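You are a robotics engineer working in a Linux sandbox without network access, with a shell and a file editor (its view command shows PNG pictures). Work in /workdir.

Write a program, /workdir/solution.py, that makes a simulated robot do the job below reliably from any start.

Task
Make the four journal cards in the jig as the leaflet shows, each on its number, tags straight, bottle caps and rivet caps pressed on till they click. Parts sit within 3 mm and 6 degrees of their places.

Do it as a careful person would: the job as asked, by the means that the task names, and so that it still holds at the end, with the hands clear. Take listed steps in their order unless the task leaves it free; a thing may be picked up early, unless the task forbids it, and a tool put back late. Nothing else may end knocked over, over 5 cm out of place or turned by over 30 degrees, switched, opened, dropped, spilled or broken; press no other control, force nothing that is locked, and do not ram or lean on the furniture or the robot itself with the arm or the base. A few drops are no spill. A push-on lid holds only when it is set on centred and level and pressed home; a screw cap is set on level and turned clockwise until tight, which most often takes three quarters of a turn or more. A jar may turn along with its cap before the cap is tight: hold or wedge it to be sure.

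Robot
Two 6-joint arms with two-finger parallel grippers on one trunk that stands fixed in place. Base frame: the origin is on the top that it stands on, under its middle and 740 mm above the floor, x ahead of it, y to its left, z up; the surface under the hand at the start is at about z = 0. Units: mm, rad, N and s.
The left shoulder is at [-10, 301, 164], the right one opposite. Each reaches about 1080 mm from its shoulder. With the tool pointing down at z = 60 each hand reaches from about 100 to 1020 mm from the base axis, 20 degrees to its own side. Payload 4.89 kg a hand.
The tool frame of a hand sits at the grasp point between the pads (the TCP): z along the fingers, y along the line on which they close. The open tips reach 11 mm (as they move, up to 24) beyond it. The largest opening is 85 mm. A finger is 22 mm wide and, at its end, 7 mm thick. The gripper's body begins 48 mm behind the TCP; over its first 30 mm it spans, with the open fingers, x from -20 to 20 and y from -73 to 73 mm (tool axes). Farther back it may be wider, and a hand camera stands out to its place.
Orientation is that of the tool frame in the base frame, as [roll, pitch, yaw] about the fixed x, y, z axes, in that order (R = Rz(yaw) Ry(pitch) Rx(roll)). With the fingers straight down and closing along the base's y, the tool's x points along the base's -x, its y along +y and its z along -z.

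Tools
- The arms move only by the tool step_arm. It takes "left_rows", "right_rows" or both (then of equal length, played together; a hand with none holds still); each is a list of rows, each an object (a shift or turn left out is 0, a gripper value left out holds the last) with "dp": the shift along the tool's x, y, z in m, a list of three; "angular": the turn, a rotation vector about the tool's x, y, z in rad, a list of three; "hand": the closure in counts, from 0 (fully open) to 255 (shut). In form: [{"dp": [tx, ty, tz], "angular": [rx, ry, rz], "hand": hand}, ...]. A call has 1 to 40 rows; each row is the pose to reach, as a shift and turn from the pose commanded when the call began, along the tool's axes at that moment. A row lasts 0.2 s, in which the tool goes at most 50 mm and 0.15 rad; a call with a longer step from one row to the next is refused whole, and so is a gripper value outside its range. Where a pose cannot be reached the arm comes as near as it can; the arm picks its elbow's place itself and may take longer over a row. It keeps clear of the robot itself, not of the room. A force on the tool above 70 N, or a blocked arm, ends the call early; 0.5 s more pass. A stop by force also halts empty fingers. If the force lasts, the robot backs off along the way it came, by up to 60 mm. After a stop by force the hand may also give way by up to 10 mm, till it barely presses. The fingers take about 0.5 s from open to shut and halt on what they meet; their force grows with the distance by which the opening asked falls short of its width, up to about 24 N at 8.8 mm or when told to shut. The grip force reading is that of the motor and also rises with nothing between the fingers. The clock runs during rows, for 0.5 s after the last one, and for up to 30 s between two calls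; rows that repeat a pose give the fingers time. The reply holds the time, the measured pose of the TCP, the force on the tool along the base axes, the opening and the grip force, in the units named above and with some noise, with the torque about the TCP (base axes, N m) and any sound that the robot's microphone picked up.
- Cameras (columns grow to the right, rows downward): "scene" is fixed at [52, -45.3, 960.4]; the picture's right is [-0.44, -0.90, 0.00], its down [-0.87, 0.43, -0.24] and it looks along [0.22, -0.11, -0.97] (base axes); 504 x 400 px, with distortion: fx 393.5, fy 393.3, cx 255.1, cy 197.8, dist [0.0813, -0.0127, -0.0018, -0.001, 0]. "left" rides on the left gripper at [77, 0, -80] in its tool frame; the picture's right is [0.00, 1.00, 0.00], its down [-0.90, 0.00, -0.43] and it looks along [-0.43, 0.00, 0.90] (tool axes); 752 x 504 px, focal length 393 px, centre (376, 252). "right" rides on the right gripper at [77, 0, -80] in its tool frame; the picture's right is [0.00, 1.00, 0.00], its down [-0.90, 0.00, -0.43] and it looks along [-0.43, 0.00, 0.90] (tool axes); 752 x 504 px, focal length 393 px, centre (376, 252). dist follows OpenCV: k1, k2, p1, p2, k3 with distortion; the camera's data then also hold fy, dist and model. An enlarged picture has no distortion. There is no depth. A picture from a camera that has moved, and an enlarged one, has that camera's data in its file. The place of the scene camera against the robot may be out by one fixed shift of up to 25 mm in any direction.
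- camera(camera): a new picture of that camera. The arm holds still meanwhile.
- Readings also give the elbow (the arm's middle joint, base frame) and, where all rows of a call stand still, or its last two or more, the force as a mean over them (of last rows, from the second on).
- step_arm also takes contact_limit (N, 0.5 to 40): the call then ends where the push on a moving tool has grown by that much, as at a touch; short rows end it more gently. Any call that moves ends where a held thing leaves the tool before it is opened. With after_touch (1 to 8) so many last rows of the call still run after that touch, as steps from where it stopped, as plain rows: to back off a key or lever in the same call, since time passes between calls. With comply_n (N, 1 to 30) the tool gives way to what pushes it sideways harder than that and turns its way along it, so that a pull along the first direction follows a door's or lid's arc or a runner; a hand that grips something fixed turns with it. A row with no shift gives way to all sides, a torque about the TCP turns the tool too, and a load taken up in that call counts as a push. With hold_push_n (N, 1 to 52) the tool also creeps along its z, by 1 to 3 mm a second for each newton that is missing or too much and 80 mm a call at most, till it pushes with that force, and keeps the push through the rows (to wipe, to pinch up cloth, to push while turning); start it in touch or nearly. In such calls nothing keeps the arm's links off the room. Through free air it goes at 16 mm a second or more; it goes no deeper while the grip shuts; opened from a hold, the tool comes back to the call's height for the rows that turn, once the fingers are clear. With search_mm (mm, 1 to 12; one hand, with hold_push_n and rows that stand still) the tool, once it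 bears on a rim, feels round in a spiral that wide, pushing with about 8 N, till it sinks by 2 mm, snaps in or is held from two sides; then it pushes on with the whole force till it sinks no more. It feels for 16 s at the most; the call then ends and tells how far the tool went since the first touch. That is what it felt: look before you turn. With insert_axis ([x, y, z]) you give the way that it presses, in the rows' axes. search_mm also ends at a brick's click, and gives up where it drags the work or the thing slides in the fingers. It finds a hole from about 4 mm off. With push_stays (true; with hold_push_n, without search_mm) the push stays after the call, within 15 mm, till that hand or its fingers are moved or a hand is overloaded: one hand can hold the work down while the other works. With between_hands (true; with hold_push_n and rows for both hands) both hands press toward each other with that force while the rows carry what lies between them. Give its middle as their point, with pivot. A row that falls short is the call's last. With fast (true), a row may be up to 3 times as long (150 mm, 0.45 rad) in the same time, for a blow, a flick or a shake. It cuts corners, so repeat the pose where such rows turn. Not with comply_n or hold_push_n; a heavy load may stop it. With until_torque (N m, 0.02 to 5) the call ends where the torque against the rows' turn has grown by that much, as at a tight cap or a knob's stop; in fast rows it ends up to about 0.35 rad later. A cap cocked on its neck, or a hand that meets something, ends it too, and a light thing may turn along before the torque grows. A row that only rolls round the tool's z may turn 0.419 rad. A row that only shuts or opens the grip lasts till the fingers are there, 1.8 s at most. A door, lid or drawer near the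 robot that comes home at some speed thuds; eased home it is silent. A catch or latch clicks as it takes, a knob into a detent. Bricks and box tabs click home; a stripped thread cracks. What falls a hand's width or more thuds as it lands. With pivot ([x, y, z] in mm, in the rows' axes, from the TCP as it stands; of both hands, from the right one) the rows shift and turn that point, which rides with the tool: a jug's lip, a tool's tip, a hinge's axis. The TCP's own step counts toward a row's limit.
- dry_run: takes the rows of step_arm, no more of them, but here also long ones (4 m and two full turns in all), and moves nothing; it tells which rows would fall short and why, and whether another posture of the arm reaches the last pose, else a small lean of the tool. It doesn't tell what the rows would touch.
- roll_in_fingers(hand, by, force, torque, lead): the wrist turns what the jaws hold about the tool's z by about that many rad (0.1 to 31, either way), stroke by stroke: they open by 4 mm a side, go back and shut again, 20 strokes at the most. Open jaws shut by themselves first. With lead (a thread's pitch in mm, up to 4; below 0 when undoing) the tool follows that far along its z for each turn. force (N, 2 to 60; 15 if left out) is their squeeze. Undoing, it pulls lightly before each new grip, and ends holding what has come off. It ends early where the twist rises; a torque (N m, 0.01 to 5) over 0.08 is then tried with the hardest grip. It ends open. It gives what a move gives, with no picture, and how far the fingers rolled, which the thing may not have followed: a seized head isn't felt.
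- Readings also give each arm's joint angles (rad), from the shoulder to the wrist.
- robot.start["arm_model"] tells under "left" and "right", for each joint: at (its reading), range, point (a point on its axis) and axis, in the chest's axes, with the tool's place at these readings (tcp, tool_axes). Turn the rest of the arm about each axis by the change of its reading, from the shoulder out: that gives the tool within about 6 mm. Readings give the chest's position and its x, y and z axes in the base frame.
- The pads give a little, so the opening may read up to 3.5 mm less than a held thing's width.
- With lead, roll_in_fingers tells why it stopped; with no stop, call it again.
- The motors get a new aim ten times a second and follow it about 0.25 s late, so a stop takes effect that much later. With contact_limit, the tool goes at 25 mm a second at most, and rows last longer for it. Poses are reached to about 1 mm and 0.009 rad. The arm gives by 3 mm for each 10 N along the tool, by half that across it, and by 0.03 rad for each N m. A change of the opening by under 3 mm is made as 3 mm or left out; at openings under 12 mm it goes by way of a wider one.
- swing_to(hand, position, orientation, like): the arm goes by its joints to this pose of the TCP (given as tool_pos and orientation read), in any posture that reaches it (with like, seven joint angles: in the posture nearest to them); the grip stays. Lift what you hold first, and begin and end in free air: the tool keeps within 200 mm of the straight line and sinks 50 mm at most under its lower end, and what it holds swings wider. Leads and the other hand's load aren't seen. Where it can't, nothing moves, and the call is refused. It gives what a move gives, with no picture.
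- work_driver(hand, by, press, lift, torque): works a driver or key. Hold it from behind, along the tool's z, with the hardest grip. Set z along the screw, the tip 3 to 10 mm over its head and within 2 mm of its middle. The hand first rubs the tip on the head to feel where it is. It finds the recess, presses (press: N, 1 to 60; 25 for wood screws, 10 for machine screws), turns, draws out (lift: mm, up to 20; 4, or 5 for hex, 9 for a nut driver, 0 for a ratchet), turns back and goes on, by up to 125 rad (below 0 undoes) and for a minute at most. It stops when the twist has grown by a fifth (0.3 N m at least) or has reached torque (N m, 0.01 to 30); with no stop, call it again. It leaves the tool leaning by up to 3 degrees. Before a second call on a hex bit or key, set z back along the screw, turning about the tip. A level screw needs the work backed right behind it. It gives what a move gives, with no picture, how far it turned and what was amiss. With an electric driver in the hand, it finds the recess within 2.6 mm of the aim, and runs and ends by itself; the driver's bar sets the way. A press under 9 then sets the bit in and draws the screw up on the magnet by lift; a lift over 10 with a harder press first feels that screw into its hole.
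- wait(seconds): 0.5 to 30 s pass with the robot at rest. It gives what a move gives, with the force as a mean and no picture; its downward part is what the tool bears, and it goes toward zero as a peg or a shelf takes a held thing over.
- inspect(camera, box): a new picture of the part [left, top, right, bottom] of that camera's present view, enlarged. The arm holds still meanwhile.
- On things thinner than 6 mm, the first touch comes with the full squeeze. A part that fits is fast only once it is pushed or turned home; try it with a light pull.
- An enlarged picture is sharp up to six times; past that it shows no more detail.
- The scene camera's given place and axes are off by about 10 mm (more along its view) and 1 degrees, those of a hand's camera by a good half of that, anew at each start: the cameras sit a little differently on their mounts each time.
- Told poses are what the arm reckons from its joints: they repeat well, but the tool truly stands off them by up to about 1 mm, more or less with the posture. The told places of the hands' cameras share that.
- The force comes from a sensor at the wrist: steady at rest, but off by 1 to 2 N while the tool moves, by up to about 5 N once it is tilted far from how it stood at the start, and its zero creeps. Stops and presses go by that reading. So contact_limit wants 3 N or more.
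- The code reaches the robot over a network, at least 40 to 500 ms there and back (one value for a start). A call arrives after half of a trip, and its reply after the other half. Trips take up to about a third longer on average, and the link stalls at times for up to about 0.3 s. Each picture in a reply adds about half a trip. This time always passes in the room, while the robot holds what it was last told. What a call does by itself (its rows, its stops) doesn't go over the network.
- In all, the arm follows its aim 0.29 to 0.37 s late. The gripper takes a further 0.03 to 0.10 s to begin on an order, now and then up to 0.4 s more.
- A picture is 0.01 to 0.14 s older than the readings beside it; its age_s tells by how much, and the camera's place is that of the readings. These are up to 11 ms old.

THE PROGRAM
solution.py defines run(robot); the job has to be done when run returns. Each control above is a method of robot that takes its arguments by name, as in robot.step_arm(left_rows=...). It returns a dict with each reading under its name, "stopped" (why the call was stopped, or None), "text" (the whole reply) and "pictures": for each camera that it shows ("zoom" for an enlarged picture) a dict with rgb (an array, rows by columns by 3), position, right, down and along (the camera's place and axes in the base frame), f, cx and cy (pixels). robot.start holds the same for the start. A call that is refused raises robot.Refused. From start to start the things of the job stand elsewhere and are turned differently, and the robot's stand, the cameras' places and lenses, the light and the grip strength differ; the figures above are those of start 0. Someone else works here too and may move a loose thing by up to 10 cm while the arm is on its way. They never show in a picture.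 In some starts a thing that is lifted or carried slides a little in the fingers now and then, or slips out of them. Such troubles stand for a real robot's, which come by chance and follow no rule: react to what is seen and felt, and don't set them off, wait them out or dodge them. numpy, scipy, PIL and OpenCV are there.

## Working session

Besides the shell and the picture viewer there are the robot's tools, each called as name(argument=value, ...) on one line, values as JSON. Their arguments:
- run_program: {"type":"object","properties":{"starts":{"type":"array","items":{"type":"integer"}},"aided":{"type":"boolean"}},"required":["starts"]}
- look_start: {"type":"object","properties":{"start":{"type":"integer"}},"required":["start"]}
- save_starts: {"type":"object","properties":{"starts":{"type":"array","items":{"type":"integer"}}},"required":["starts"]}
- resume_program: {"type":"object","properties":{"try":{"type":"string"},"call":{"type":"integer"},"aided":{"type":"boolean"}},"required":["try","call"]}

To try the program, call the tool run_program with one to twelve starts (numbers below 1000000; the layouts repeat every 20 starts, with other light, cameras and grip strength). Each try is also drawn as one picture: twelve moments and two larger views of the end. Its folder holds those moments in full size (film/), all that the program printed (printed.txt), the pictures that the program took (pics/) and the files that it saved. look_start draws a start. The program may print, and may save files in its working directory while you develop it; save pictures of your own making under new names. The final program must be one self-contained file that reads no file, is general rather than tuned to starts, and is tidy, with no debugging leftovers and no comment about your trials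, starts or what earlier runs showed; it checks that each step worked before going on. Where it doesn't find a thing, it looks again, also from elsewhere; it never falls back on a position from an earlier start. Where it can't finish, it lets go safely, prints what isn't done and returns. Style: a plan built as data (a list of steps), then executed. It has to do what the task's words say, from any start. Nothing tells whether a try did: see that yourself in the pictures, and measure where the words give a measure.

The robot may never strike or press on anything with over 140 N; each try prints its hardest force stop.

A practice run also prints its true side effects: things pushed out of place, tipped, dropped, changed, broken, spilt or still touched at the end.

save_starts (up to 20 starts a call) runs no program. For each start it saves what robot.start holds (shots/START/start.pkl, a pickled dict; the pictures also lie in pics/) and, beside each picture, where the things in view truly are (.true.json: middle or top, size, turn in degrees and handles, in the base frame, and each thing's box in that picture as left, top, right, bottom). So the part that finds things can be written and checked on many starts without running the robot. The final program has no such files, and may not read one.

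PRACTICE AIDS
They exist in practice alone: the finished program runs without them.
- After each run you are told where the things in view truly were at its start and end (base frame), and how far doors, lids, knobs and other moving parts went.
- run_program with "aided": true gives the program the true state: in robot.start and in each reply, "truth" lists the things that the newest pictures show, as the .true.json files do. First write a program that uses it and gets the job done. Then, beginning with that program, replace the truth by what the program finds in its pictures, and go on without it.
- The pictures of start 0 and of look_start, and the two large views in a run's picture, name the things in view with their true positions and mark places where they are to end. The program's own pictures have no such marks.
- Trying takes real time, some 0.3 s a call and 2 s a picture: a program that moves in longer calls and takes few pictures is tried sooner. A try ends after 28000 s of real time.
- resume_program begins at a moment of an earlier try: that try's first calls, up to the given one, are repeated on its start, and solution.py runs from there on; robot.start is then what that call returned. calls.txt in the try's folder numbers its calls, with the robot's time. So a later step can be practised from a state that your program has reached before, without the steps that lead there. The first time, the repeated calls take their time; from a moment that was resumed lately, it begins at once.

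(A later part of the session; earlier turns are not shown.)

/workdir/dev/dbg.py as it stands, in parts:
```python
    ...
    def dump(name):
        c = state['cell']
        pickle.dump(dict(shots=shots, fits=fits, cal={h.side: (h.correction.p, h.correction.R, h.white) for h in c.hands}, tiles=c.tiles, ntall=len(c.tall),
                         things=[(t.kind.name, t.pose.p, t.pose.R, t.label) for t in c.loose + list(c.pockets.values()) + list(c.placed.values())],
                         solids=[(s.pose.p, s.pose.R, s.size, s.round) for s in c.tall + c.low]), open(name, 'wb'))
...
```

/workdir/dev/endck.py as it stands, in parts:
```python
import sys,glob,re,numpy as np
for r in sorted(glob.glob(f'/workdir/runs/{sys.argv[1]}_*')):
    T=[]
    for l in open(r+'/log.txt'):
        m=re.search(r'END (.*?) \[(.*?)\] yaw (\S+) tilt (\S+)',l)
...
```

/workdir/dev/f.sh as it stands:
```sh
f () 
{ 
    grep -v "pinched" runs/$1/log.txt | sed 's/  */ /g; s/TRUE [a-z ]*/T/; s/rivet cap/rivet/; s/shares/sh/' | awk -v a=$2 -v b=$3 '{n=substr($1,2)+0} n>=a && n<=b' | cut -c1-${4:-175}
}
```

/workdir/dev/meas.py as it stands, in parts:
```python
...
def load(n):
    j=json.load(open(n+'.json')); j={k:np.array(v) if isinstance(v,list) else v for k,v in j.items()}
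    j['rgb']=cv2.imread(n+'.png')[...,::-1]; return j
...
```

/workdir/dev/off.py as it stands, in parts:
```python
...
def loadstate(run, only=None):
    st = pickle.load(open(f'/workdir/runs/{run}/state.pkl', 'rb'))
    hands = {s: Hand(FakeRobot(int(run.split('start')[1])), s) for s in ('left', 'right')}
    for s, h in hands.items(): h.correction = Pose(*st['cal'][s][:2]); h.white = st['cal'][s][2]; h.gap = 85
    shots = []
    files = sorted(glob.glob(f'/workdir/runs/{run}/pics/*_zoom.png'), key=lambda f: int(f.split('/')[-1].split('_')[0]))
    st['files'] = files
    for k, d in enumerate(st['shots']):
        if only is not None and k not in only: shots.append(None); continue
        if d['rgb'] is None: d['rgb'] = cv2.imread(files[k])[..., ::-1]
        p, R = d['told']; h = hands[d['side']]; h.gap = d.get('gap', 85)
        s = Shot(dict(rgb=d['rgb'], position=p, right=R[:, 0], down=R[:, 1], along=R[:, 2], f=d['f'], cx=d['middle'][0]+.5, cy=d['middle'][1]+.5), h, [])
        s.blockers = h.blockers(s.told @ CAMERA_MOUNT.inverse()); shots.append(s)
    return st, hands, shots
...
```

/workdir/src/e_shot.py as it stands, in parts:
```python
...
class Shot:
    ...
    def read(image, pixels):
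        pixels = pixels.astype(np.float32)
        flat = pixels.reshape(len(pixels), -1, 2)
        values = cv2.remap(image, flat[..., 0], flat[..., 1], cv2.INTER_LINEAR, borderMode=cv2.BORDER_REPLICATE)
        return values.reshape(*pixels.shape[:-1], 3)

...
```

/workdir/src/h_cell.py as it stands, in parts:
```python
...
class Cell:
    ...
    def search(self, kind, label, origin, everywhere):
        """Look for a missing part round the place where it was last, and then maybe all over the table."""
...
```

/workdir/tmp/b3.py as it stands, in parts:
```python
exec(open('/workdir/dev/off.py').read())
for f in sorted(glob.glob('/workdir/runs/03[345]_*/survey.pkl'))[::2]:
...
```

View /workdir/tmp/a.png

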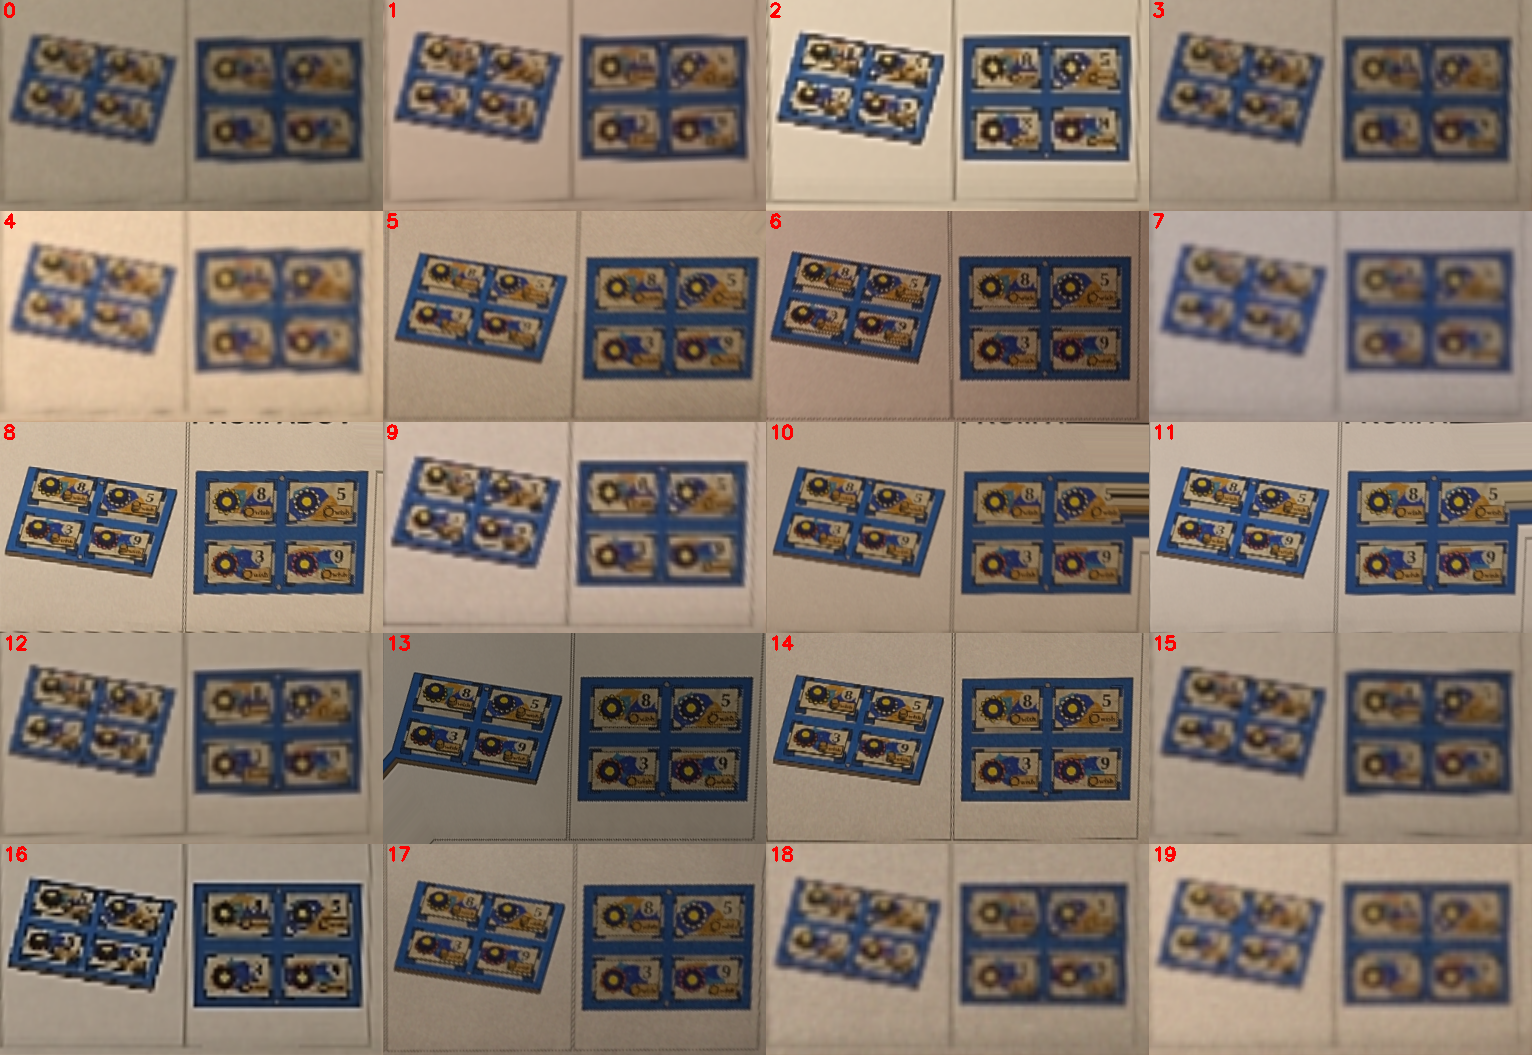

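```bash
cd /workdir && . dev/f.sh; f 036_start105 590 612 260; echo; f 036_start107 76 159 230 | head -40
```

```text
[590 1077s] locate True card 5 [ 381.79 -413.87 21. ] yaw -90.1 tilt 0.3 was [ 381.63 -414.33 20. ] sh [0.97, 0.97, 0.97] 172 shots [150, 151] T[381.0, -414.0, 26.0] yaw -90.0 tilt 0
[590 1077s] seated True [-0.7 0.16 1. ] yaw -0.0 tilt 0.3 share 0.77 shot 151 T[381.0, -414.0, 26.0] yaw -90.0 tilt 0
[590 1077s] == tag on card 5 review
[594 1103s] locate True tag [ 367.04 -437.13 23. ] yaw -90.2 tilt 0.0 was [ 367.1 -437.12 23. ] sh [0.88, 0.88, 0.88] 5 shots [152, 153] T[367.0, -437.0, 25.0] yaw -90.0 tilt 0
[594 1103s] seated True [ 0.28 0.29 -0.98] yaw -0.2 tilt 0.3 share 0.88 shot 153 T[367.0, -437.0, 25.0] yaw -90.0 tilt 0
[594 1103s] == card 3 review
[598 1112s] locate True card 3 [ 290.56 -303.8 22.48] yaw -90.0 tilt 8.0 was [ 289.81 -305.07 20. ] sh [0.99, 0.99, 0.99] 164 shots [154, 155] T[290.0, -305.0, 26.0] yaw -90.0 tilt 0
[598 1112s] seated False [0.19 2.25 2.48] yaw -0.0 tilt 8.0 share 0.68 shot 155 T[290.0, -305.0, 26.0] yaw -90.0 tilt 0
[598 1112s] !! TROUBLE Trouble the card 3 did not settle in its place | gap 85.0 at [ 274.6 -276.6 167.6]
[598 1112s] seated False [0.19 2.25 2.48] yaw -0.0 tilt 8.0 share 0.68 shot 155 T[290.0, -305.0, 26.0] yaw -90.0 tilt 0
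[598 1112s] choose left cost 2.0 lean 8 cam up yaw 90 depth -3.5 at 0 open 68 direct [ 290.56 -303.8 22.48] cpu 0.1
[604 1143s] locate True card 3 [ 288.37 -304.14 20. ] yaw -90.0 tilt 0.0 was [ 290.56 -303.8 22.48] sh [0.9, 0.9, 0.9] 5 shots [156, 157] T[290.0, -305.0, 26.0] yaw -90.0 tilt 0
[604 1143s] seated True [ 0.53 0.05 -0. ] yaw 0.0 tilt 0.0 share 0.9 shot 157 T[290.0, -305.0, 26.0] yaw -90.0 tilt 0
[604 1143s] seated True [ 0.53 0.05 -0. ] yaw 0.0 tilt 0.0 share 0.9 shot 157 T[290.0, -305.0, 26.0] yaw -90.0 tilt 0
[604 1143s] == tag on card 3 review
[608 1154s] locate True tag [ 273.6 -329.28 23. ] yaw -90.7 tilt 0.0 was [ 273.25 -327.31 23. ] sh [0.86, 0.86, 0.86] 5 shots [158, 159] T[274.0, -328.0, 25.0] yaw -91.0 tilt 0
[608 1154s] seated True [2.15 0.24 0. ] yaw -0.7 tilt 0.0 share 0.79 shot 159 T[274.0, -328.0, 25.0] yaw -91.0 tilt 0
[608 1154s] == card 9 review

[76 157s] seated True [-0.77 0.12 -0. ] yaw -0.3 tilt 0.0 share 0.77 shot 30 T[381.0, -104.0, 26.0] yaw -90.0 tilt 0
[76 157s] == card 5 
[76 157s] choose right cost -0.7 lean 0 cam down yaw -94 depth -3.5 at 0 open 68 direct [261.8 157.18 17. ] cpu 0.0
[80 162s] locate True card 5 [261.73 156.56 17. ] yaw -93.8 tilt 0.0 was [261.8 157.18 17. ] sh [0.8, 0.79, 0.79] 7 shots [31, 32] T[262.0, 156.0, 23.0] yaw -94.0 tilt 0
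[85 170s] feel 4 False settled [-0.23 0.24 0.52] 4 end [-0.33 0.34 0.22] z 33.4 F [-0.4 -0.4 0.2]
[91 179s] base pocket 5 [ 381.52 -211.62 12. ] yaw -90.0 tilt 0.0 moved [-0.14 1.75 -0. ] share 1.0 shots [33, 34]
[91 179s] gauge d_tool [ 0.34 0.71 -0. ] rot [-0.86 -0.77 0.04] sh [0.61, 0.88, 0.92] shot 34 carried [ 379.98 -213.78 65.7 ] yaw -90.1 tilt 1.0 T[380.0, -214.0, 71.0] yaw -90.0 tilt 1
[97 188s] feel 4.5 True settled [-0.12 -0.55 0.41] 5 end [-0.02 -1.15 5.31] z 40.4 F [ 0.3 -1.4 0.7]
[99 190s] gauge d_tool [-0.03 -0.59 0.01] rot [ 0. -0. -0.22] sh [0.8, 0.81, 0.89] shot 35 carried [ 381.17 -211.47 65.31] yaw -90.0 tilt 0.3 T[380.0, -212.0, 71.0] yaw -90.0 tilt 0
[102 196s] feel 4.5 True settled [-0.33 -0.02 0.21] 2 end [-0.23 -0.12 6.31] z 41.4 F [-0.3 -0.7 1. ]
[104 198s] gauge d_tool [ 0.04 -0.16 0. ] rot [-0. 0. 0.04] sh [0.8, 0.85, 0.89] shot 36 carried [ 380.43 -210.71 65.31] yaw -90.1 tilt 0.3 T[380.0, -211.0, 71.0] yaw -90.0 tilt 0
[106 202s] feel 4.5 True settled [-0.38 0.24 0.21] 1 end [ 0.02 -0.46 6.31] z 41.4 F [-0.3 -1.3 0.6]
[108 204s] gauge d_tool [ 0.19 0.26 -0. ] rot [-0. 0. 0.03] sh [0.8, 0.87, 0.88] shot 37 carried [ 381.21 -211.28 65.11] yaw -90.1 tilt 0.2 T[381.0, -211.0, 71.0] yaw -90.0 tilt 1
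[110 208s] feel 4.5 True settled [ 0.06 0.35 -0.09] 1 end [-0.24 0.25 6.11] z 41.2 F [-0.2 -0.4 0.4]
[112 210s] gauge d_tool [-0.07 0.4 -0.01] rot [ 0. -0. -0.02] sh [0.81, 0.89, 0.92] shot 38 carried [ 379.96 -211.36 65.41] yaw -90.0 tilt 0.1 T[380.0, -212.0, 71.0] yaw -90.0 tilt 0
[115 215s] feel 4.5 True settled [-0.04 -0.38 0.21] 2 end [ 0.26 -0.18 5.91] z 41.0 F [-0.6 -0.4 0.4]
[117 217s] gauge d_tool [ 0.42 -0.18 -0.77] rot [ 0.08 -0.45 0.06] sh [0.7, 0.78, 0.94] shot 39 carried [ 381.2 -210.47 66.38] yaw -90.1 tilt 0.6 T[381.0, -210.0, 71.0] yaw -90.0 tilt 0
[123 226s] feel 4.5 True settled [ 0.1 -0.72 -0.01] 5 end [ 0.2 -1.32 5.39] z 39.7 F [-0.2 -0.9 0.5]
[125 228s] !! TROUBLE Trouble the card 5 does not go down into its place | gap 55.9 at [ 380.6 -210.8 82.3]
[125 228s] landing [347.46 152.01 17. ] yaw -93.9 tilt 0.0
[128 240s] feel 4.5 True settled [ 0.26 -0.15 -0.01] 1 end [ 0.16 -0.25 6.59] z 33.4 F [ 0.1 -0.6 1.2]
[134 254s] locate True card 5 [348.33 152.77 17. ] yaw -93.8 tilt 0.0 was [347.66 151.77 17.59] sh [0.69, 0.69, 0.69] 7 shots [41, 42] T[348.0, 152.0, 23.0] yaw -94.0 tilt 0
[134 254s] choose right cost 0.8 lean 0 cam down yaw -94 depth -3.5 at 0 open 68 direct [348.33 152.77 17. ] cpu 0.0
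[138 261s] locate True card 5 [348.04 152.33 17.23] yaw -93.8 tilt 0.4 was [348.33 152.77 17. ] sh [0.82, 0.74, 0.74] 7 shots [43, 44] T[348.0, 152.0, 23.0] yaw -94.0 tilt 0
[144 270s] feel 4 False settled [ 0.46 -0.2 0.19] 5 end [ 0.53 -0.64 -0.41] z 33.0 F [-0.5 -0.2 0.4]
[150 279s] base pocket 5 [ 381.64 -214.02 12. ] yaw -90.0 tilt 0.0 moved [ 0.12 -2.4 0. ] share 1.0 shots [45, 46]
[150 279s] gauge d_tool [ 0.15 -0.51 -0. ] rot [ 1.81 -0.51 0.2 ] sh [0.71, 0.85, 0.86] shot 46 carried [ 381.52 -212.38 66.43] yaw -90.5 tilt 1.8 T[381.0, -213.0, 72.0] yaw -91.0 tilt 2
[156 289s] feel 4.5 True settled [-0.5 0.13 0.03] 5 end [-0.1 0.23 1.93] z 36.3 F [-0.7 -0.6 1.1]
[159 292s] seated True [-0.52 0.44 -0. ] yaw -0.2 tilt 0.0 share 0.69 shot 47 T[381.0, -214.0, 26.0] yaw -90.0 tilt 0
[159 292s] == card 3 
[159 292s] choose right cost -0.5 lean 0 cam down yaw 86 depth -3.5 at 0 open 68 direct [340.11 39.89 17. ] cpu 0.0
```

```bash
cd /workdir && . dev/f.sh; f 036_start112 292 345 230 | head -30; echo; f 036_start119 342 400 230 | head -32
```

```text
[292 578s] == bottle cap on card 9 
[292 578s] choose left cost 3.7 lean 6 cam down yaw 32 depth -1.8 at 2 open 39 direct [ 231.67 -424.92 15. ] cpu 0.1
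[296 584s] locate True bottle cap [ 230.42 -427.65 13.32] yaw -87.5 tilt 1.3 was [ 231.67 -424.92 15. ] sh [0.86, 0.78, 0.78] 13 shots [81, 82] T[231.0, -427.0, 19.0] yaw -87.0 tilt 0
[296 584s] choose left cost 3.5 lean 7 cam down yaw 33 depth -1.9 at 2 open 39 direct [ 230.42 -427.65 13.32] cpu 0.1
[300 588s] locate True bottle cap [ 230.62 -427.47 13.3 ] yaw -87.5 tilt 0.0 was [ 230.42 -427.65 13.32] sh [0.83, 0.81, 0.8] 17 shots [83, 84] T[231.0, -427.0, 19.0] yaw -87.0 tilt 0
[306 600s] feel 4 False settled [ 0.49 -0.55 -0.45] 5 end [0.56 0.27 0.09] z 36.2 F [-0.1 -0.1 0.8]
[312 610s] base card 9 [ 289.79 -213.9 20. ] yaw -90.0 tilt 0.0 moved [ 0.52 -0.2 0. ] share 1.0 shots [85, 86]
[312 610s] gauge d_tool [-1.17 0.56 0.11] rot [-0.88 -2.83 -0.74] sh [0.68, 0.8, 0.89] shot 86 carried [ 291.43 -193.11 58.62] yaw -89.3 tilt 2.7 T[293.0, -192.0, 65.0] yaw -90.0 tilt 1
[314 615s] feel 4.5 False settled [-0.14 -0.34 0.02] 1 end [-0.14 -0.24 0.72] z 51.4 F [0.5 0. 1.3]
[321 632s] locate True bottle cap [ 291.18 -192.55 28.95] yaw -88.7 tilt 17.2 was [ 289.4 -193.95 27.3 ] sh [0.84, 0.84, 0.83] 106 shots [88, 89] T[292.0, -192.0, 34.0] yaw -89.0 tilt 17
[321 632s] seated False [-1.35 1.4 2.95] yaw 1.3 tilt 17.2 share 0.82 shot 89 T[292.0, -192.0, 34.0] yaw -89.0 tilt 17
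[321 632s] !! TROUBLE Trouble the bottle cap did not settle in its place | gap 85.1 at [ 321.1 -193.9 176.8]
[321 632s] == card 9 review
[325 650s] locate True card 9 [ 290.17 -214.17 20. ] yaw -89.9 tilt 0.0 was [ 289.79 -213.9 20. ] sh [0.87, 0.86, 0.86] 3 shots [90, 91] T[289.0, -214.0, 26.0] yaw -90.0 tilt 0
[325 650s] seated True [-0.63 1.39 0. ] yaw 0.2 tilt 0.0 share 0.87 shot 91 T[289.0, -214.0, 26.0] yaw -90.0 tilt 0
[325 650s] seated False [-1.62 1.03 2.95] yaw 1.3 tilt 17.2 share 0.87 shot 91 T[292.0, -192.0, 34.0] yaw -89.0 tilt 17
[325 650s] choose left cost 7.3 lean 5 cam up yaw -150 depth -2.6 at -1 open 39 direct [ 291.18 -192.55 28.95] cpu 0.1
[329 661s] locate True bottle cap [ 291.73 -192.83 29.19] yaw -88.7 tilt 16.0 was [ 291.18 -192.55 28.95] sh [0.86, 0.86, 0.85] 106 shots [92, 93] T[292.0, -192.0, 34.0] yaw -89.0 tilt 17
[329 661s] seated False [-1.33 1.58 3.19] yaw 1.2 tilt 16.0 share 0.78 shot 93 T[292.0, -192.0, 34.0] yaw -89.0 tilt 17
[331 668s] feel 4 False settled [-0.23 0.29 0.27] 1 end [ 0.3 0.12 -0.26] z 51.0 F [ 0.3 0.2 -0.1]
[337 677s] base card 9 [ 289.04 -214.84 20. ] yaw -90.1 tilt 0.0 moved [-1.13 -0.67 -0. ] share 1.0 shots [94, 95]
[337 677s] gauge d_tool [ 0.28 -0.29 -0.06] rot [0.02 0. 0.11] sh [0.81, 0.81, 0.84] shot 95 carried [ 284.3 -198.08 58.6 ] yaw -90.1 tilt 0.2 T[284.0, -198.0, 64.0] yaw -90.0 tilt 2
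[339 682s] feel 4.5 False settled [ 0.24 -0.24 -0.4 ] 1 end [ 0.24 -0.14 -0.1 ] z 51.2 F [-0.1 -1.1 0.8]
[342 686s] seated True [ 0.58 -0.43 1.3 ] yaw 0.5 tilt 0.0 share 0.81 shot 96 T[289.0, -195.0, 32.0] yaw -90.0 tilt 0
[345 693s] heard snap
[345 693s] feel 20 True settled [-0.07 -0.56 -0.63] 1 end [ 0.33 -0.16 12.87] z 57.9 F [-1. 0.8 2.6]

[342 658s] seated True [-0.39 0.24 -0. ] yaw 0.4 tilt 0.0 share 0.9 shot 96 T[367.0, -237.0, 25.0] yaw -90.0 tilt 0
[342 658s] == tag on card 3 
[342 658s] choose right cost -0.4 lean 0 cam down yaw -92 depth -2.6 at -6 open 28 direct [405.89 134.02 17. ] cpu 0.1
[346 664s] locate True tag [406. 133.77 17. ] yaw -92.5 tilt 0.0 was [405.89 134.02 17. ] sh [0.9, 0.88, 0.88] 5 shots [97, 98] T[406.0, 132.0, 19.0] yaw -93.0 tilt 0
[348 670s] feel 4 False settled [-0.16 0.33 -0.09] 1 end [-0.06 0.53 -0.79] z 37.8 F [ 0.3 0.5 -0.7]
[354 679s] base card 3 [ 290.37 -106.54 20. ] yaw -90.1 tilt 0.0 moved [ 0.73 -2.08 -0. ] share 1.0 shots [99, 100]
[354 679s] gauge d_tool [-0.05 -0.28 -0. ] rot [ 2.23 -1.31 -0.17] sh [0.71, 0.84, 0.71] shot 100 carried [ 274.81 -127.07 60.93] yaw -89.7 tilt 2.6 T[274.0, -128.0, 63.0] yaw -90.0 tilt 2
[356 684s] feel 4.5 True settled [-0.17 -0.15 -0.17] 1 end [0.23 0.35 9.33] z 51.6 F [0.1 0.2 0.2]
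[358 686s] gauge d_tool [-0.1 -0.05 -0. ] rot [-0. 0. 0.2] sh [0.88, 0.88, 0.75] shot 101 carried [ 275.07 -129.34 61.32] yaw -90.4 tilt 2.5 T[274.0, -131.0, 63.0] yaw -90.0 tilt 2
[361 692s] feel 4.5 True settled [-0.04 0.38 0.22] 2 end [-0.34 0.18 9.12] z 51.4 F [0.2 0.6 0.8]
[363 694s] gauge d_tool [ 0.11 -0.02 0. ] rot [ 0. -0. -0.12] sh [0.87, 0.86, 0.73] shot 102 carried [ 274.78 -129.55 61.52] yaw -90.2 tilt 2.5 T[274.0, -131.0, 63.0] yaw -90.0 tilt 2
[365 698s] feel 4.5 True settled [ 0.16 -0.13 0.02] 1 end [-0.04 -0.03 9.22] z 51.5 F [0.4 0.7 0.8]
[367 700s] gauge d_tool [-0.14 0.15 -0. ] rot [ 0. -0. -0.2] sh [0.82, 0.82, 0.73] shot 103 carried [ 275.63 -129.61 61.12] yaw -90.0 tilt 2.5 T[275.0, -131.0, 63.0] yaw -90.0 tilt 2
[369 704s] feel 4.5 True settled [-0.11 0.41 -0.18] 1 end [0.39 0.41 9.02] z 51.3 F [0.2 0.9 1. ]
[371 706s] gauge d_tool [-0.1 -0.13 0. ] rot [-0. 0. 0.31] sh [0.86, 0.79, 0.73] shot 104 carried [ 274.66 -129.41 61.52] yaw -90.3 tilt 2.5 T[274.0, -131.0, 63.0] yaw -90.0 tilt 2
[373 711s] feel 4.5 True settled [-0.05 0.1 0.12] 1 end [-0.35 -0.1 9.32] z 51.6 F [0. 0.2 0.6]
[375 713s] gauge d_tool [-0.08 0.32 -0. ] rot [ 0. -0. -0.38] sh [0.81, 0.82, 0.74] shot 105 carried [ 274.74 -128.93 61.02] yaw -90.0 tilt 2.5 T[274.0, -130.0, 63.0] yaw -90.0 tilt 2
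[379 720s] feel 4.5 True settled [-0.21 0.39 0.02] 3 end [0.09 0.39 9.22] z 51.5 F [0.5 0.1 0.4]
[381 722s] !! TROUBLE Trouble the tag does not go down into its place | gap 18.0 at [ 275. -124.2 81.9]
[381 722s] landing [401.98 43.82 17. ] yaw -92.3 tilt 0.0
[384 734s] feel 4.5 True settled [0.1 0.38 0.17] 1 end [0.1 0.48 6.07] z 37.7 F [1. 0.8 0. ]
[386 738s] == card 3 review
[390 749s] locate True card 3 [ 290.32 -103.62 20. ] yaw -89.9 tilt 0.0 was [ 290.37 -106.54 20. ] sh [0.8, 0.8, 0.74] 11 shots [107, 108] T[290.0, -105.0, 26.0] yaw -90.0 tilt 0
[390 749s] seated True [0.52 0.53 0. ] yaw -0.0 tilt 0.0 share 0.74 shot 108 T[290.0, -105.0, 26.0] yaw -90.0 tilt 0
[394 756s] locate True tag [402.59 43.87 17. ] yaw -92.3 tilt 0.0 was [402.2 44.27 17.07] sh [0.95, 0.95, 0.95] 5 shots [109, 110] T[402.0, 42.0, 19.0] yaw -93.0 tilt 0
[394 756s] choose right cost -0.3 lean 0 cam up yaw -92 depth -2.6 at -6 open 28 direct [402.59 43.87 17. ] cpu 0.1
[398 764s] locate True tag [402.55 43.54 17. ] yaw -92.4 tilt 0.0 was [402.59 43.87 17. ] sh [0.9, 0.88, 0.88] 5 shots [111, 112] T[402.0, 42.0, 19.0] yaw -93.0 tilt 0
[400 769s] feel 4 False settled [-0.11 0.36 0.41] 1 end [ 0.29 -0.04 0.21] z 38.8 F [ 0.3 0.5 -0.3]
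```

```bash
cd /workdir && cat > dev/err.py <<'E'
exec(open('/workdir/dev/off.py').read())
import re
for r in sorted(glob.glob(f'/workdir/runs/{sys.argv[1]}_*')):
    st=pickle.load(open(r+'/state.pkl','rb')); rows={}
    L=open(r+'/log.txt').read().split('\n')
    for l in L:
        if 'align' in l: print('    ', l[l.index('align'):][:90]) if len(sys.argv)>2 else None
        m=re.search(r'locate True (\D+?) ?\w* \[(.*?)\] yaw (\S+) tilt (\S+).*shots \[\d+, (\d+)\] TRUE .*?\[(.*?)\]',l)
        if m and float(m[4])<3:
            p=np.array(m[2].split(),float); t=np.array(eval(m[6])); s=st['shots'][int(m[5])]; e=(p-t)*[1,1,0]
            if np.linalg.norm(e)<6: rows.setdefault((s['side'],'part'),[]).append((*e[:2],*(s['tool'][1].T@e)[:2]))
        m=re.search(r'gauge.*shot (\d+) carried \[(.*?)\].* TRUE .*?\[(.*?)\]',l)
        if m:
            p=np.array(m[2].split(),float); t=np.array(eval(m[3])); s=st['shots'][int(m[1])]; e=(p-t)*[1,1,0]
            if np.linalg.norm(e)<6: rows.setdefault((s['side'],'held'),[]).append((*e[:2],*(s['tool'][1].T@e)[:2]))
    print(r.split('/')[-1], ' | '.join(f"{k[0][0]}{k[1][0]} n{len(v)} base{np.mean(v,0)[:2].round(1)} tool{np.mean(v,0)[2:].round(1)} sd{np.std(v,0)[:2].round(1)}" for k,v in sorted(rows.items()) if len(v)>5))
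E
python dev/err.py 036 | cut -c1-260
```

```text
036_start102 lh n8 base[0.6 0.3] tool[0.2 0.6] sd[0.3 0.5] | rh n9 base[0.3 0.1] tool[-0.3 -0.2] sd[0.4 0.5]
036_start103 lh n16 base[-0.7 -0.1] tool[-0.1 -0.2] sd[0.3 0.4]
036_start104 lh n11 base[ 0.6 -0.2] tool[-0.1  0.3] sd[0.3 0.2] | rh n6 base[-0.1  0.1] tool[-0.2  0.2] sd[0.4 0.4]
036_start105 rh n11 base[ 0.7 -0.3] tool[-0.5 -0.1] sd[0.5 0.4]
036_start107 lh n9 base[ 0.3 -0.7] tool[-0.6  0.1] sd[0.3 0.4] | rh n13 base[0.3 0.2] tool[ 0.1 -0.3] sd[0.4 0.6]
036_start112 lh n11 base[-0.1 -0.3] tool[-0.1  0. ] sd[0.5 0.3] | rh n7 base[-0.   0.3] tool[-0.3  0.1] sd[0.2 0.4]
036_start113 rh n14 base[-0.2 -0.1] tool[-0.3  0.2] sd[0.4 0.2]
036_start114 rh n19 base[-0.4 -0.5] tool[ 0.4 -0.1] sd[0.4 1. ]
036_start115 lh n9 base[ 0.2 -1. ] tool[-0.7  0.4] sd[0.3 0.3] | rh n7 base[-0.9  0.4] tool[-0.4  0.3] sd[0.4 0.4]
036_start116 lh n9 base[0.8 0.5] tool[0.7 0.3] sd[0.5 0.4] | rh n7 base[-0.2 -0.2] tool[-0.   0.2] sd[0.4 0.4]
036_start117 lh n10 base[0.1 0.4] tool[0.2 0.1] sd[0.4 0.4] | rh n8 base[ 0.9 -0.1] tool[-0.3  0. ] sd[0.4 0.4]
036_start119 lh n9 base[-0.2 -0.1] tool[-0.2 -0.1] sd[0.3 0.4] | rh n14 base[0.9 1.1] tool[-0.7 -0.6] sd[0.3 0.4]
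```

```bash
cd /workdir && sed -i "s/m=re.search(r'locate True (\\\\D+?) ?\\\\w\* \\\\\[(.\*?)\\\\\] yaw/m=re.search(r'locate True (.+?) \\\\[(.*?)\\\\] yaw/" dev/err.py; grep -n "locate" dev/err.py; grep -m2 locate runs/036_start119/log.txt | cut -c1-300; grep -m1 " base " runs/036_start119/log.txt
```

```text
8:        m=re.search(r'locate True (.+?) \[(.*?)\] yaw (\S+) tilt (\S+).*shots \[\d+, (\d+)\] TRUE .*?\[(.*?)\]',l)
[63 154s]   locate True card 8 [338.39 147.45  17.82] yaw -92.5 tilt 0.4 was [338.18 148.49  17.  ] shares [0.83, 0.68, 0.68] 7 shots [26, 27]  TRUE number eight card [338.0, 146.0, 23.0] yaw -93.0 tilt 0
[89 199s]   locate True card 5 [252.49 151.01  17.79] yaw -92.5 tilt 0.4 was [252.3  151.87  17.  ] shares [0.78, 0.67, 0.67] 7 shots [32, 33]  TRUE number five card [252.0, 150.0, 23.0] yaw -93.0 tilt 0
[71 169s]   base pocket 8 [ 381.93 -103.46   12.  ] yaw -89.8 tilt 0.0 moved [-0.02 -0.16 -0.  ] share 1.0 shots [28, 29]
```

```bash
cd /workdir && cat > dev/err.py <<'E'
exec(open('/workdir/dev/off.py').read())
import re
R={}
for r in sorted(sum((glob.glob(f'/workdir/runs/{a}_*') for a in sys.argv[1].split(',')),[])):
    st=pickle.load(open(r+'/state.pkl','rb'))
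    L=open(r+'/log.txt').read().split('\n'); base=None
    for i,l in enumerate(L):
        m=re.search(r'base (\w+) (\d) \[(.*?)\].*moved \[(.*?)\].*shots \[(\d+), (\d+)\]',l)
        if m:
            s=st['shots'][int(m[6])]; p=np.array(m[3].split(),float); mv=np.array(m[4].split(),float)
            if m[1]=='pocket':
                jy=np.round((p[1]+160)/100+(-.55 if m[2] in '83' else .55))*100-160
                t=np.array([381.5 if m[2] in '85' else 289.5, jy+(55.3 if m[2] in '83' else -54.7),0])
            else:
                c=[x for x in s['truth'] or [] if 'number' in x['name'] and np.linalg.norm(np.array(x['centre'])[:2]-p[:2])<10]
                if not c: continue
                t=np.array(c[0]['centre'])
            base=(m[1],(p-t)[:2],(p-mv-t)[:2],int(m[6]),s['side']); continue
        m=re.search(r'gauge.*shot (\d+) carried \[(.*?)\].* TRUE (.*?) \[(.*?)\]',l)
        if m and base and base[3]==int(m[1]):
            e=(np.array(m[2].split(),float)-eval(m[4]))[:2]
            if np.linalg.norm(e)<8:
                rel=base[1]-e; R.setdefault(m[3].split()[-1] if 'cap' not in m[3] else m[3],[]).append((*rel,*(base[2]-e),*base[1],*e))
                if np.linalg.norm(rel)>2.0: print(r.split('/')[-1],base[4],m[3],'shot',m[1],'base err',base[1],'prior err',base[2],'held err',e)
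for k,v in R.items():
    v=np.array(v); print(k,len(v),'rms rel',np.sqrt((v[:,:2]**2).mean(0)),'with prior',np.sqrt((v[:,2:4]**2).mean(0)),'base',np.sqrt((v[:,4:6]**2).mean(0)),'held',np.sqrt((v[:,6:]**2).mean(0)))
E
python dev/err.py 034,035,036 | cut -c1-200
```

```text
034_start13 right navy bottle cap shot 89 base err [0.43 0.26] prior err [0.17 0.35] held err [-1.97 -0.33]
034_start15 left navy bottle cap shot 84 base err [ 1.43 -0.12] prior err [ 1.29 -0.42] held err [-0.88 -0.71]
034_start7 right number nine card shot 44 base err [-0.6   2.17] prior err [-0.63  0.24] held err [ 0.03 -0.45]
035_start10 left wish tag shot 165 base err [-0.77  1.97] prior err [-0.1   0.84] held err [-1.34 -0.04]
035_start14 left number nine card shot 49 base err [-0.54  1.23] prior err [-0.37  0.29] held err [ 0.59 -0.51]
035_start18 right navy bottle cap shot 94 base err [0.6  0.41] prior err [-0.24 -0.12] held err [-0.46 -1.75]
035_start8 left wish tag shot 127 base err [ 1.51 -1.19] prior err [ 0.57 -0.01] held err [1.   1.57]
035_start8 right brass rivet cap shot 226 base err [2.83 0.05] prior err [ 1.51 -1.19] held err [-0.59 -0.13]
036_start104 right number three card shot 39 base err [-0.37  2.37] prior err [-0.55  0.64] held err [-0.14  0.16]
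036_start107 right number five card shot 34 base err [0.02 3.08] prior err [0.16 1.33] held err [-0.02  0.22]
036_start112 left navy bottle cap shot 86 base err [0.79 0.1 ] prior err [0.27 0.3 ] held err [-1.57 -1.11]
036_start114 left number nine card shot 51 base err [-1.21 -0.02] prior err [-0.77  0.33] held err [0.95 0.15]
036_start119 right wish tag shot 100 base err [ 0.37 -1.54] prior err [-0.36  0.54] held err [0.81 0.93]
card 146 rms rel [0.62 0.64] with prior [0.73 0.67] base [0.57 0.8 ] held [0.62 0.65]
daisy 144 rms rel [0.53 0.55] with prior [0.81 0.97] base [0.55 0.75] held [0.54 0.7 ]
navy bottle cap 80 rms rel [0.89 0.67] with prior [0.83 0.75] base [0.6  0.66] held [0.81 0.74]
tag 138 rms rel [0.47 0.69] with prior [0.76 0.81] base [0.62 0.66] held [0.58 0.71]
brass rivet cap 68 rms rel [0.73 0.54] with prior [0.83 0.69] base [0.71 0.76] held [0.54 0.7 ]
```

```bash
cd /workdir && cat > tmp/b4.py <<'E'
exec(open('/workdir/dev/off.py').read())
import re
out=[]
for r in sorted(sum((glob.glob(f'/workdir/runs/{a}_*') for a in sys.argv[1].split(',')),[])):
    st=pickle.load(open(r+'/state.pkl','rb')); F=st['fits']
    for l in open(r+'/log.txt'):
        m=re.search(r'base (\w+) (\d) \[(.*?)\].*moved \[(.*?)\].*shots \[(\d+), (\d+)\]',l)
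        if not m: continue
        s=st['shots'][int(m[6])]; p=np.array(m[3].split(),float); mv=np.array(m[4].split(),float)
        if m[1]=='pocket':
            jy=np.round((p[1]+160)/100+(-.55 if m[2] in '83' else .55))*100-160
            t=np.array([381.5 if m[2] in '85' else 289.5, jy+(55.3 if m[2] in '83' else -54.7),0])
        else:
            c=[x for x in s['truth'] or [] if 'number' in x['name'] and np.linalg.norm(np.array(x['centre'])[:2]-p[:2])<10]
            if not c: continue
            t=np.array(c[0]['centre'])
        fs=[f for f in F if f[6]=='pin_down' and set(f[1])<= {int(m[5]),int(m[6])}]
        if len(fs)==5: out.append((m[1],r.split('/')[-1],m[6],(p-mv)[:2],t[:2],np.array([f[3][:2] for f in fs]),np.array([f[5] for f in fs])))
pickle.dump(out,open('/workdir/tmp/pin.pkl','wb'))
for kind in ('pocket','card'):
  for w in (0,0.01,0.02,0.04,0.08,0.15):
    E=[]
    for k,r,n,prior,t,P,S in out:
        if k!=kind: continue
        i=np.argmax(S-w*((P-prior)**2).sum(1)); E.append(np.linalg.norm(P[i]-t))
        if w==0 and E[-1]>2.0: print('   ',r,n,'prior',prior-t,[( (a-t).round(1).tolist(),round(float(b),2)) for a,b in zip(P,S)])
    E=np.array(E); print(kind,w,len(E),'rms',np.sqrt((E**2).mean()).round(2),'>1.6',(E>1.6).sum(),'>2',(E>2).sum())
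E
python tmp/b4.py 034,035,036 | cut -c1-230
```

```text
    034_start10 44 prior [0.13 0.59] [([-0.9, 2.0], 0.0), ([1.7, -1.0], 0.0), ([-1.4, -0.6], 0.0), ([0.6, 2.0], 0.0), ([-0.9, 2.0], 0.0)]
    034_start3 54 prior [0.49 0.62] [([-0.8, 1.9], 0.98), ([1.4, -0.7], 0.15), ([-0.8, -0.7], 0.58), ([1.4, 1.9], 0.46), ([-0.8, 1.9], 0.98)]
    034_start7 44 prior [-0.63  0.24] [([-0.6, 0.4], 0.52), ([-0.6, 0.4], 0.52), ([-0.6, 0.4], 0.52), ([-0.6, 2.2], 0.61), ([-0.6, 2.2], 0.61)]
    035_start10 44 prior [0.12 0.67] [([-0.5, 2.1], 0.77), ([1.4, -0.6], 0.15), ([-0.4, -0.6], 0.34), ([2.1, 2.1], 0.51), ([-0.5, 2.1], 0.72)]
    036_start104 39 prior [-0.55  0.64] [([-0.4, 0.3], 0.57), ([-0.4, 0.3], 0.57), ([-0.4, 0.3], 0.57), ([-0.4, 2.4], 0.59), ([-0.4, 2.4], 0.59)]
    036_start107 34 prior [0.16 1.33] [([0.0, 0.9], 0.54), ([0.0, 0.9], 0.54), ([0.0, 0.9], 0.54), ([0.0, 3.1], 0.54), ([0.0, 3.1], 0.54)]
pocket 0 151 rms 1.0 >1.6 17 >2 6
pocket 0.01 151 rms 0.96 >1.6 15 >2 5
pocket 0.02 151 rms 0.94 >1.6 14 >2 4
pocket 0.04 151 rms 0.93 >1.6 13 >2 3
pocket 0.08 151 rms 0.96 >1.6 14 >2 4
pocket 0.15 151 rms 0.96 >1.6 14 >2 4
    034_start12 74 prior [-0.01  0.86] [([-0.9, 1.9], 0.89), ([0.6, 0.9], 0.14), ([-1.0, 0.9], 0.54), ([1.0, 1.8], 0.33), ([-0.9, 1.9], 0.89)]
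    034_start12 89 prior [-0.96  1.71] [([-1.3, 1.6], 0.82), ([-1.2, 1.6], 0.78), ([-1.3, 1.6], 0.82), ([-1.1, 1.6], 0.51), ([-1.3, 2.6], 0.6)]
    034_start13 139 prior [-0.52  0.81] [([0.1, 0.7], 0.61), ([0.1, 0.7], 0.61), ([-1.2, 0.7], 0.07), ([0.1, 2.2], 0.63), ([-1.1, 2.1], 0.15)]
    034_start3 99 prior [0.32 1.79] [([-0.7, 2.1], 0.92), ([1.7, 0.7], 0.15), ([-0.7, 0.7], 0.63), ([1.6, 2.1], 0.47), ([-0.7, 2.1], 0.92)]
    034_start3 104 prior [-0.59  1.86] [([-0.9, 2.2], 0.93), ([0.7, 2.2], 0.35), ([-0.9, 2.2], 0.93), ([0.7, 2.2], 0.36), ([-0.9, 2.2], 0.93)]
    034_start3 126 prior [-0.86  2.16] [([-0.7, 1.9], 0.84), ([-0.7, 1.9], 0.84), ([-0.7, 1.9], 0.84), ([-0.7, 1.9], 0.85), ([-0.7, 2.7], 0.68)]
    035_start10 165 prior [-0.1   0.84] [([-0.8, 2.0], 0.74), ([0.8, -0.2], 0.28), ([-0.8, -0.2], 0.6), ([0.8, 1.8], 0.32), ([-0.8, 2.0], 0.69)]
    035_start8 226 prior [ 1.51 -1.19] [([0.4, 0.0], 0.45), ([2.8, -2.3], 0.42), ([0.4, -2.3], 0.26), ([2.8, 0.0], 0.52), ([0.4, 0.0], 0.44)]
card 0 564 rms 0.93 >1.6 38 >2 8
card 0.01 564 rms 0.93 >1.6 38 >2 8
card 0.02 564 rms 0.92 >1.6 35 >2 7
card 0.04 564 rms 0.92 >1.6 35 >2 7
card 0.08 564 rms 0.92 >1.6 34 >2 8
card 0.15 564 rms 0.93 >1.6 38 >2 10
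```

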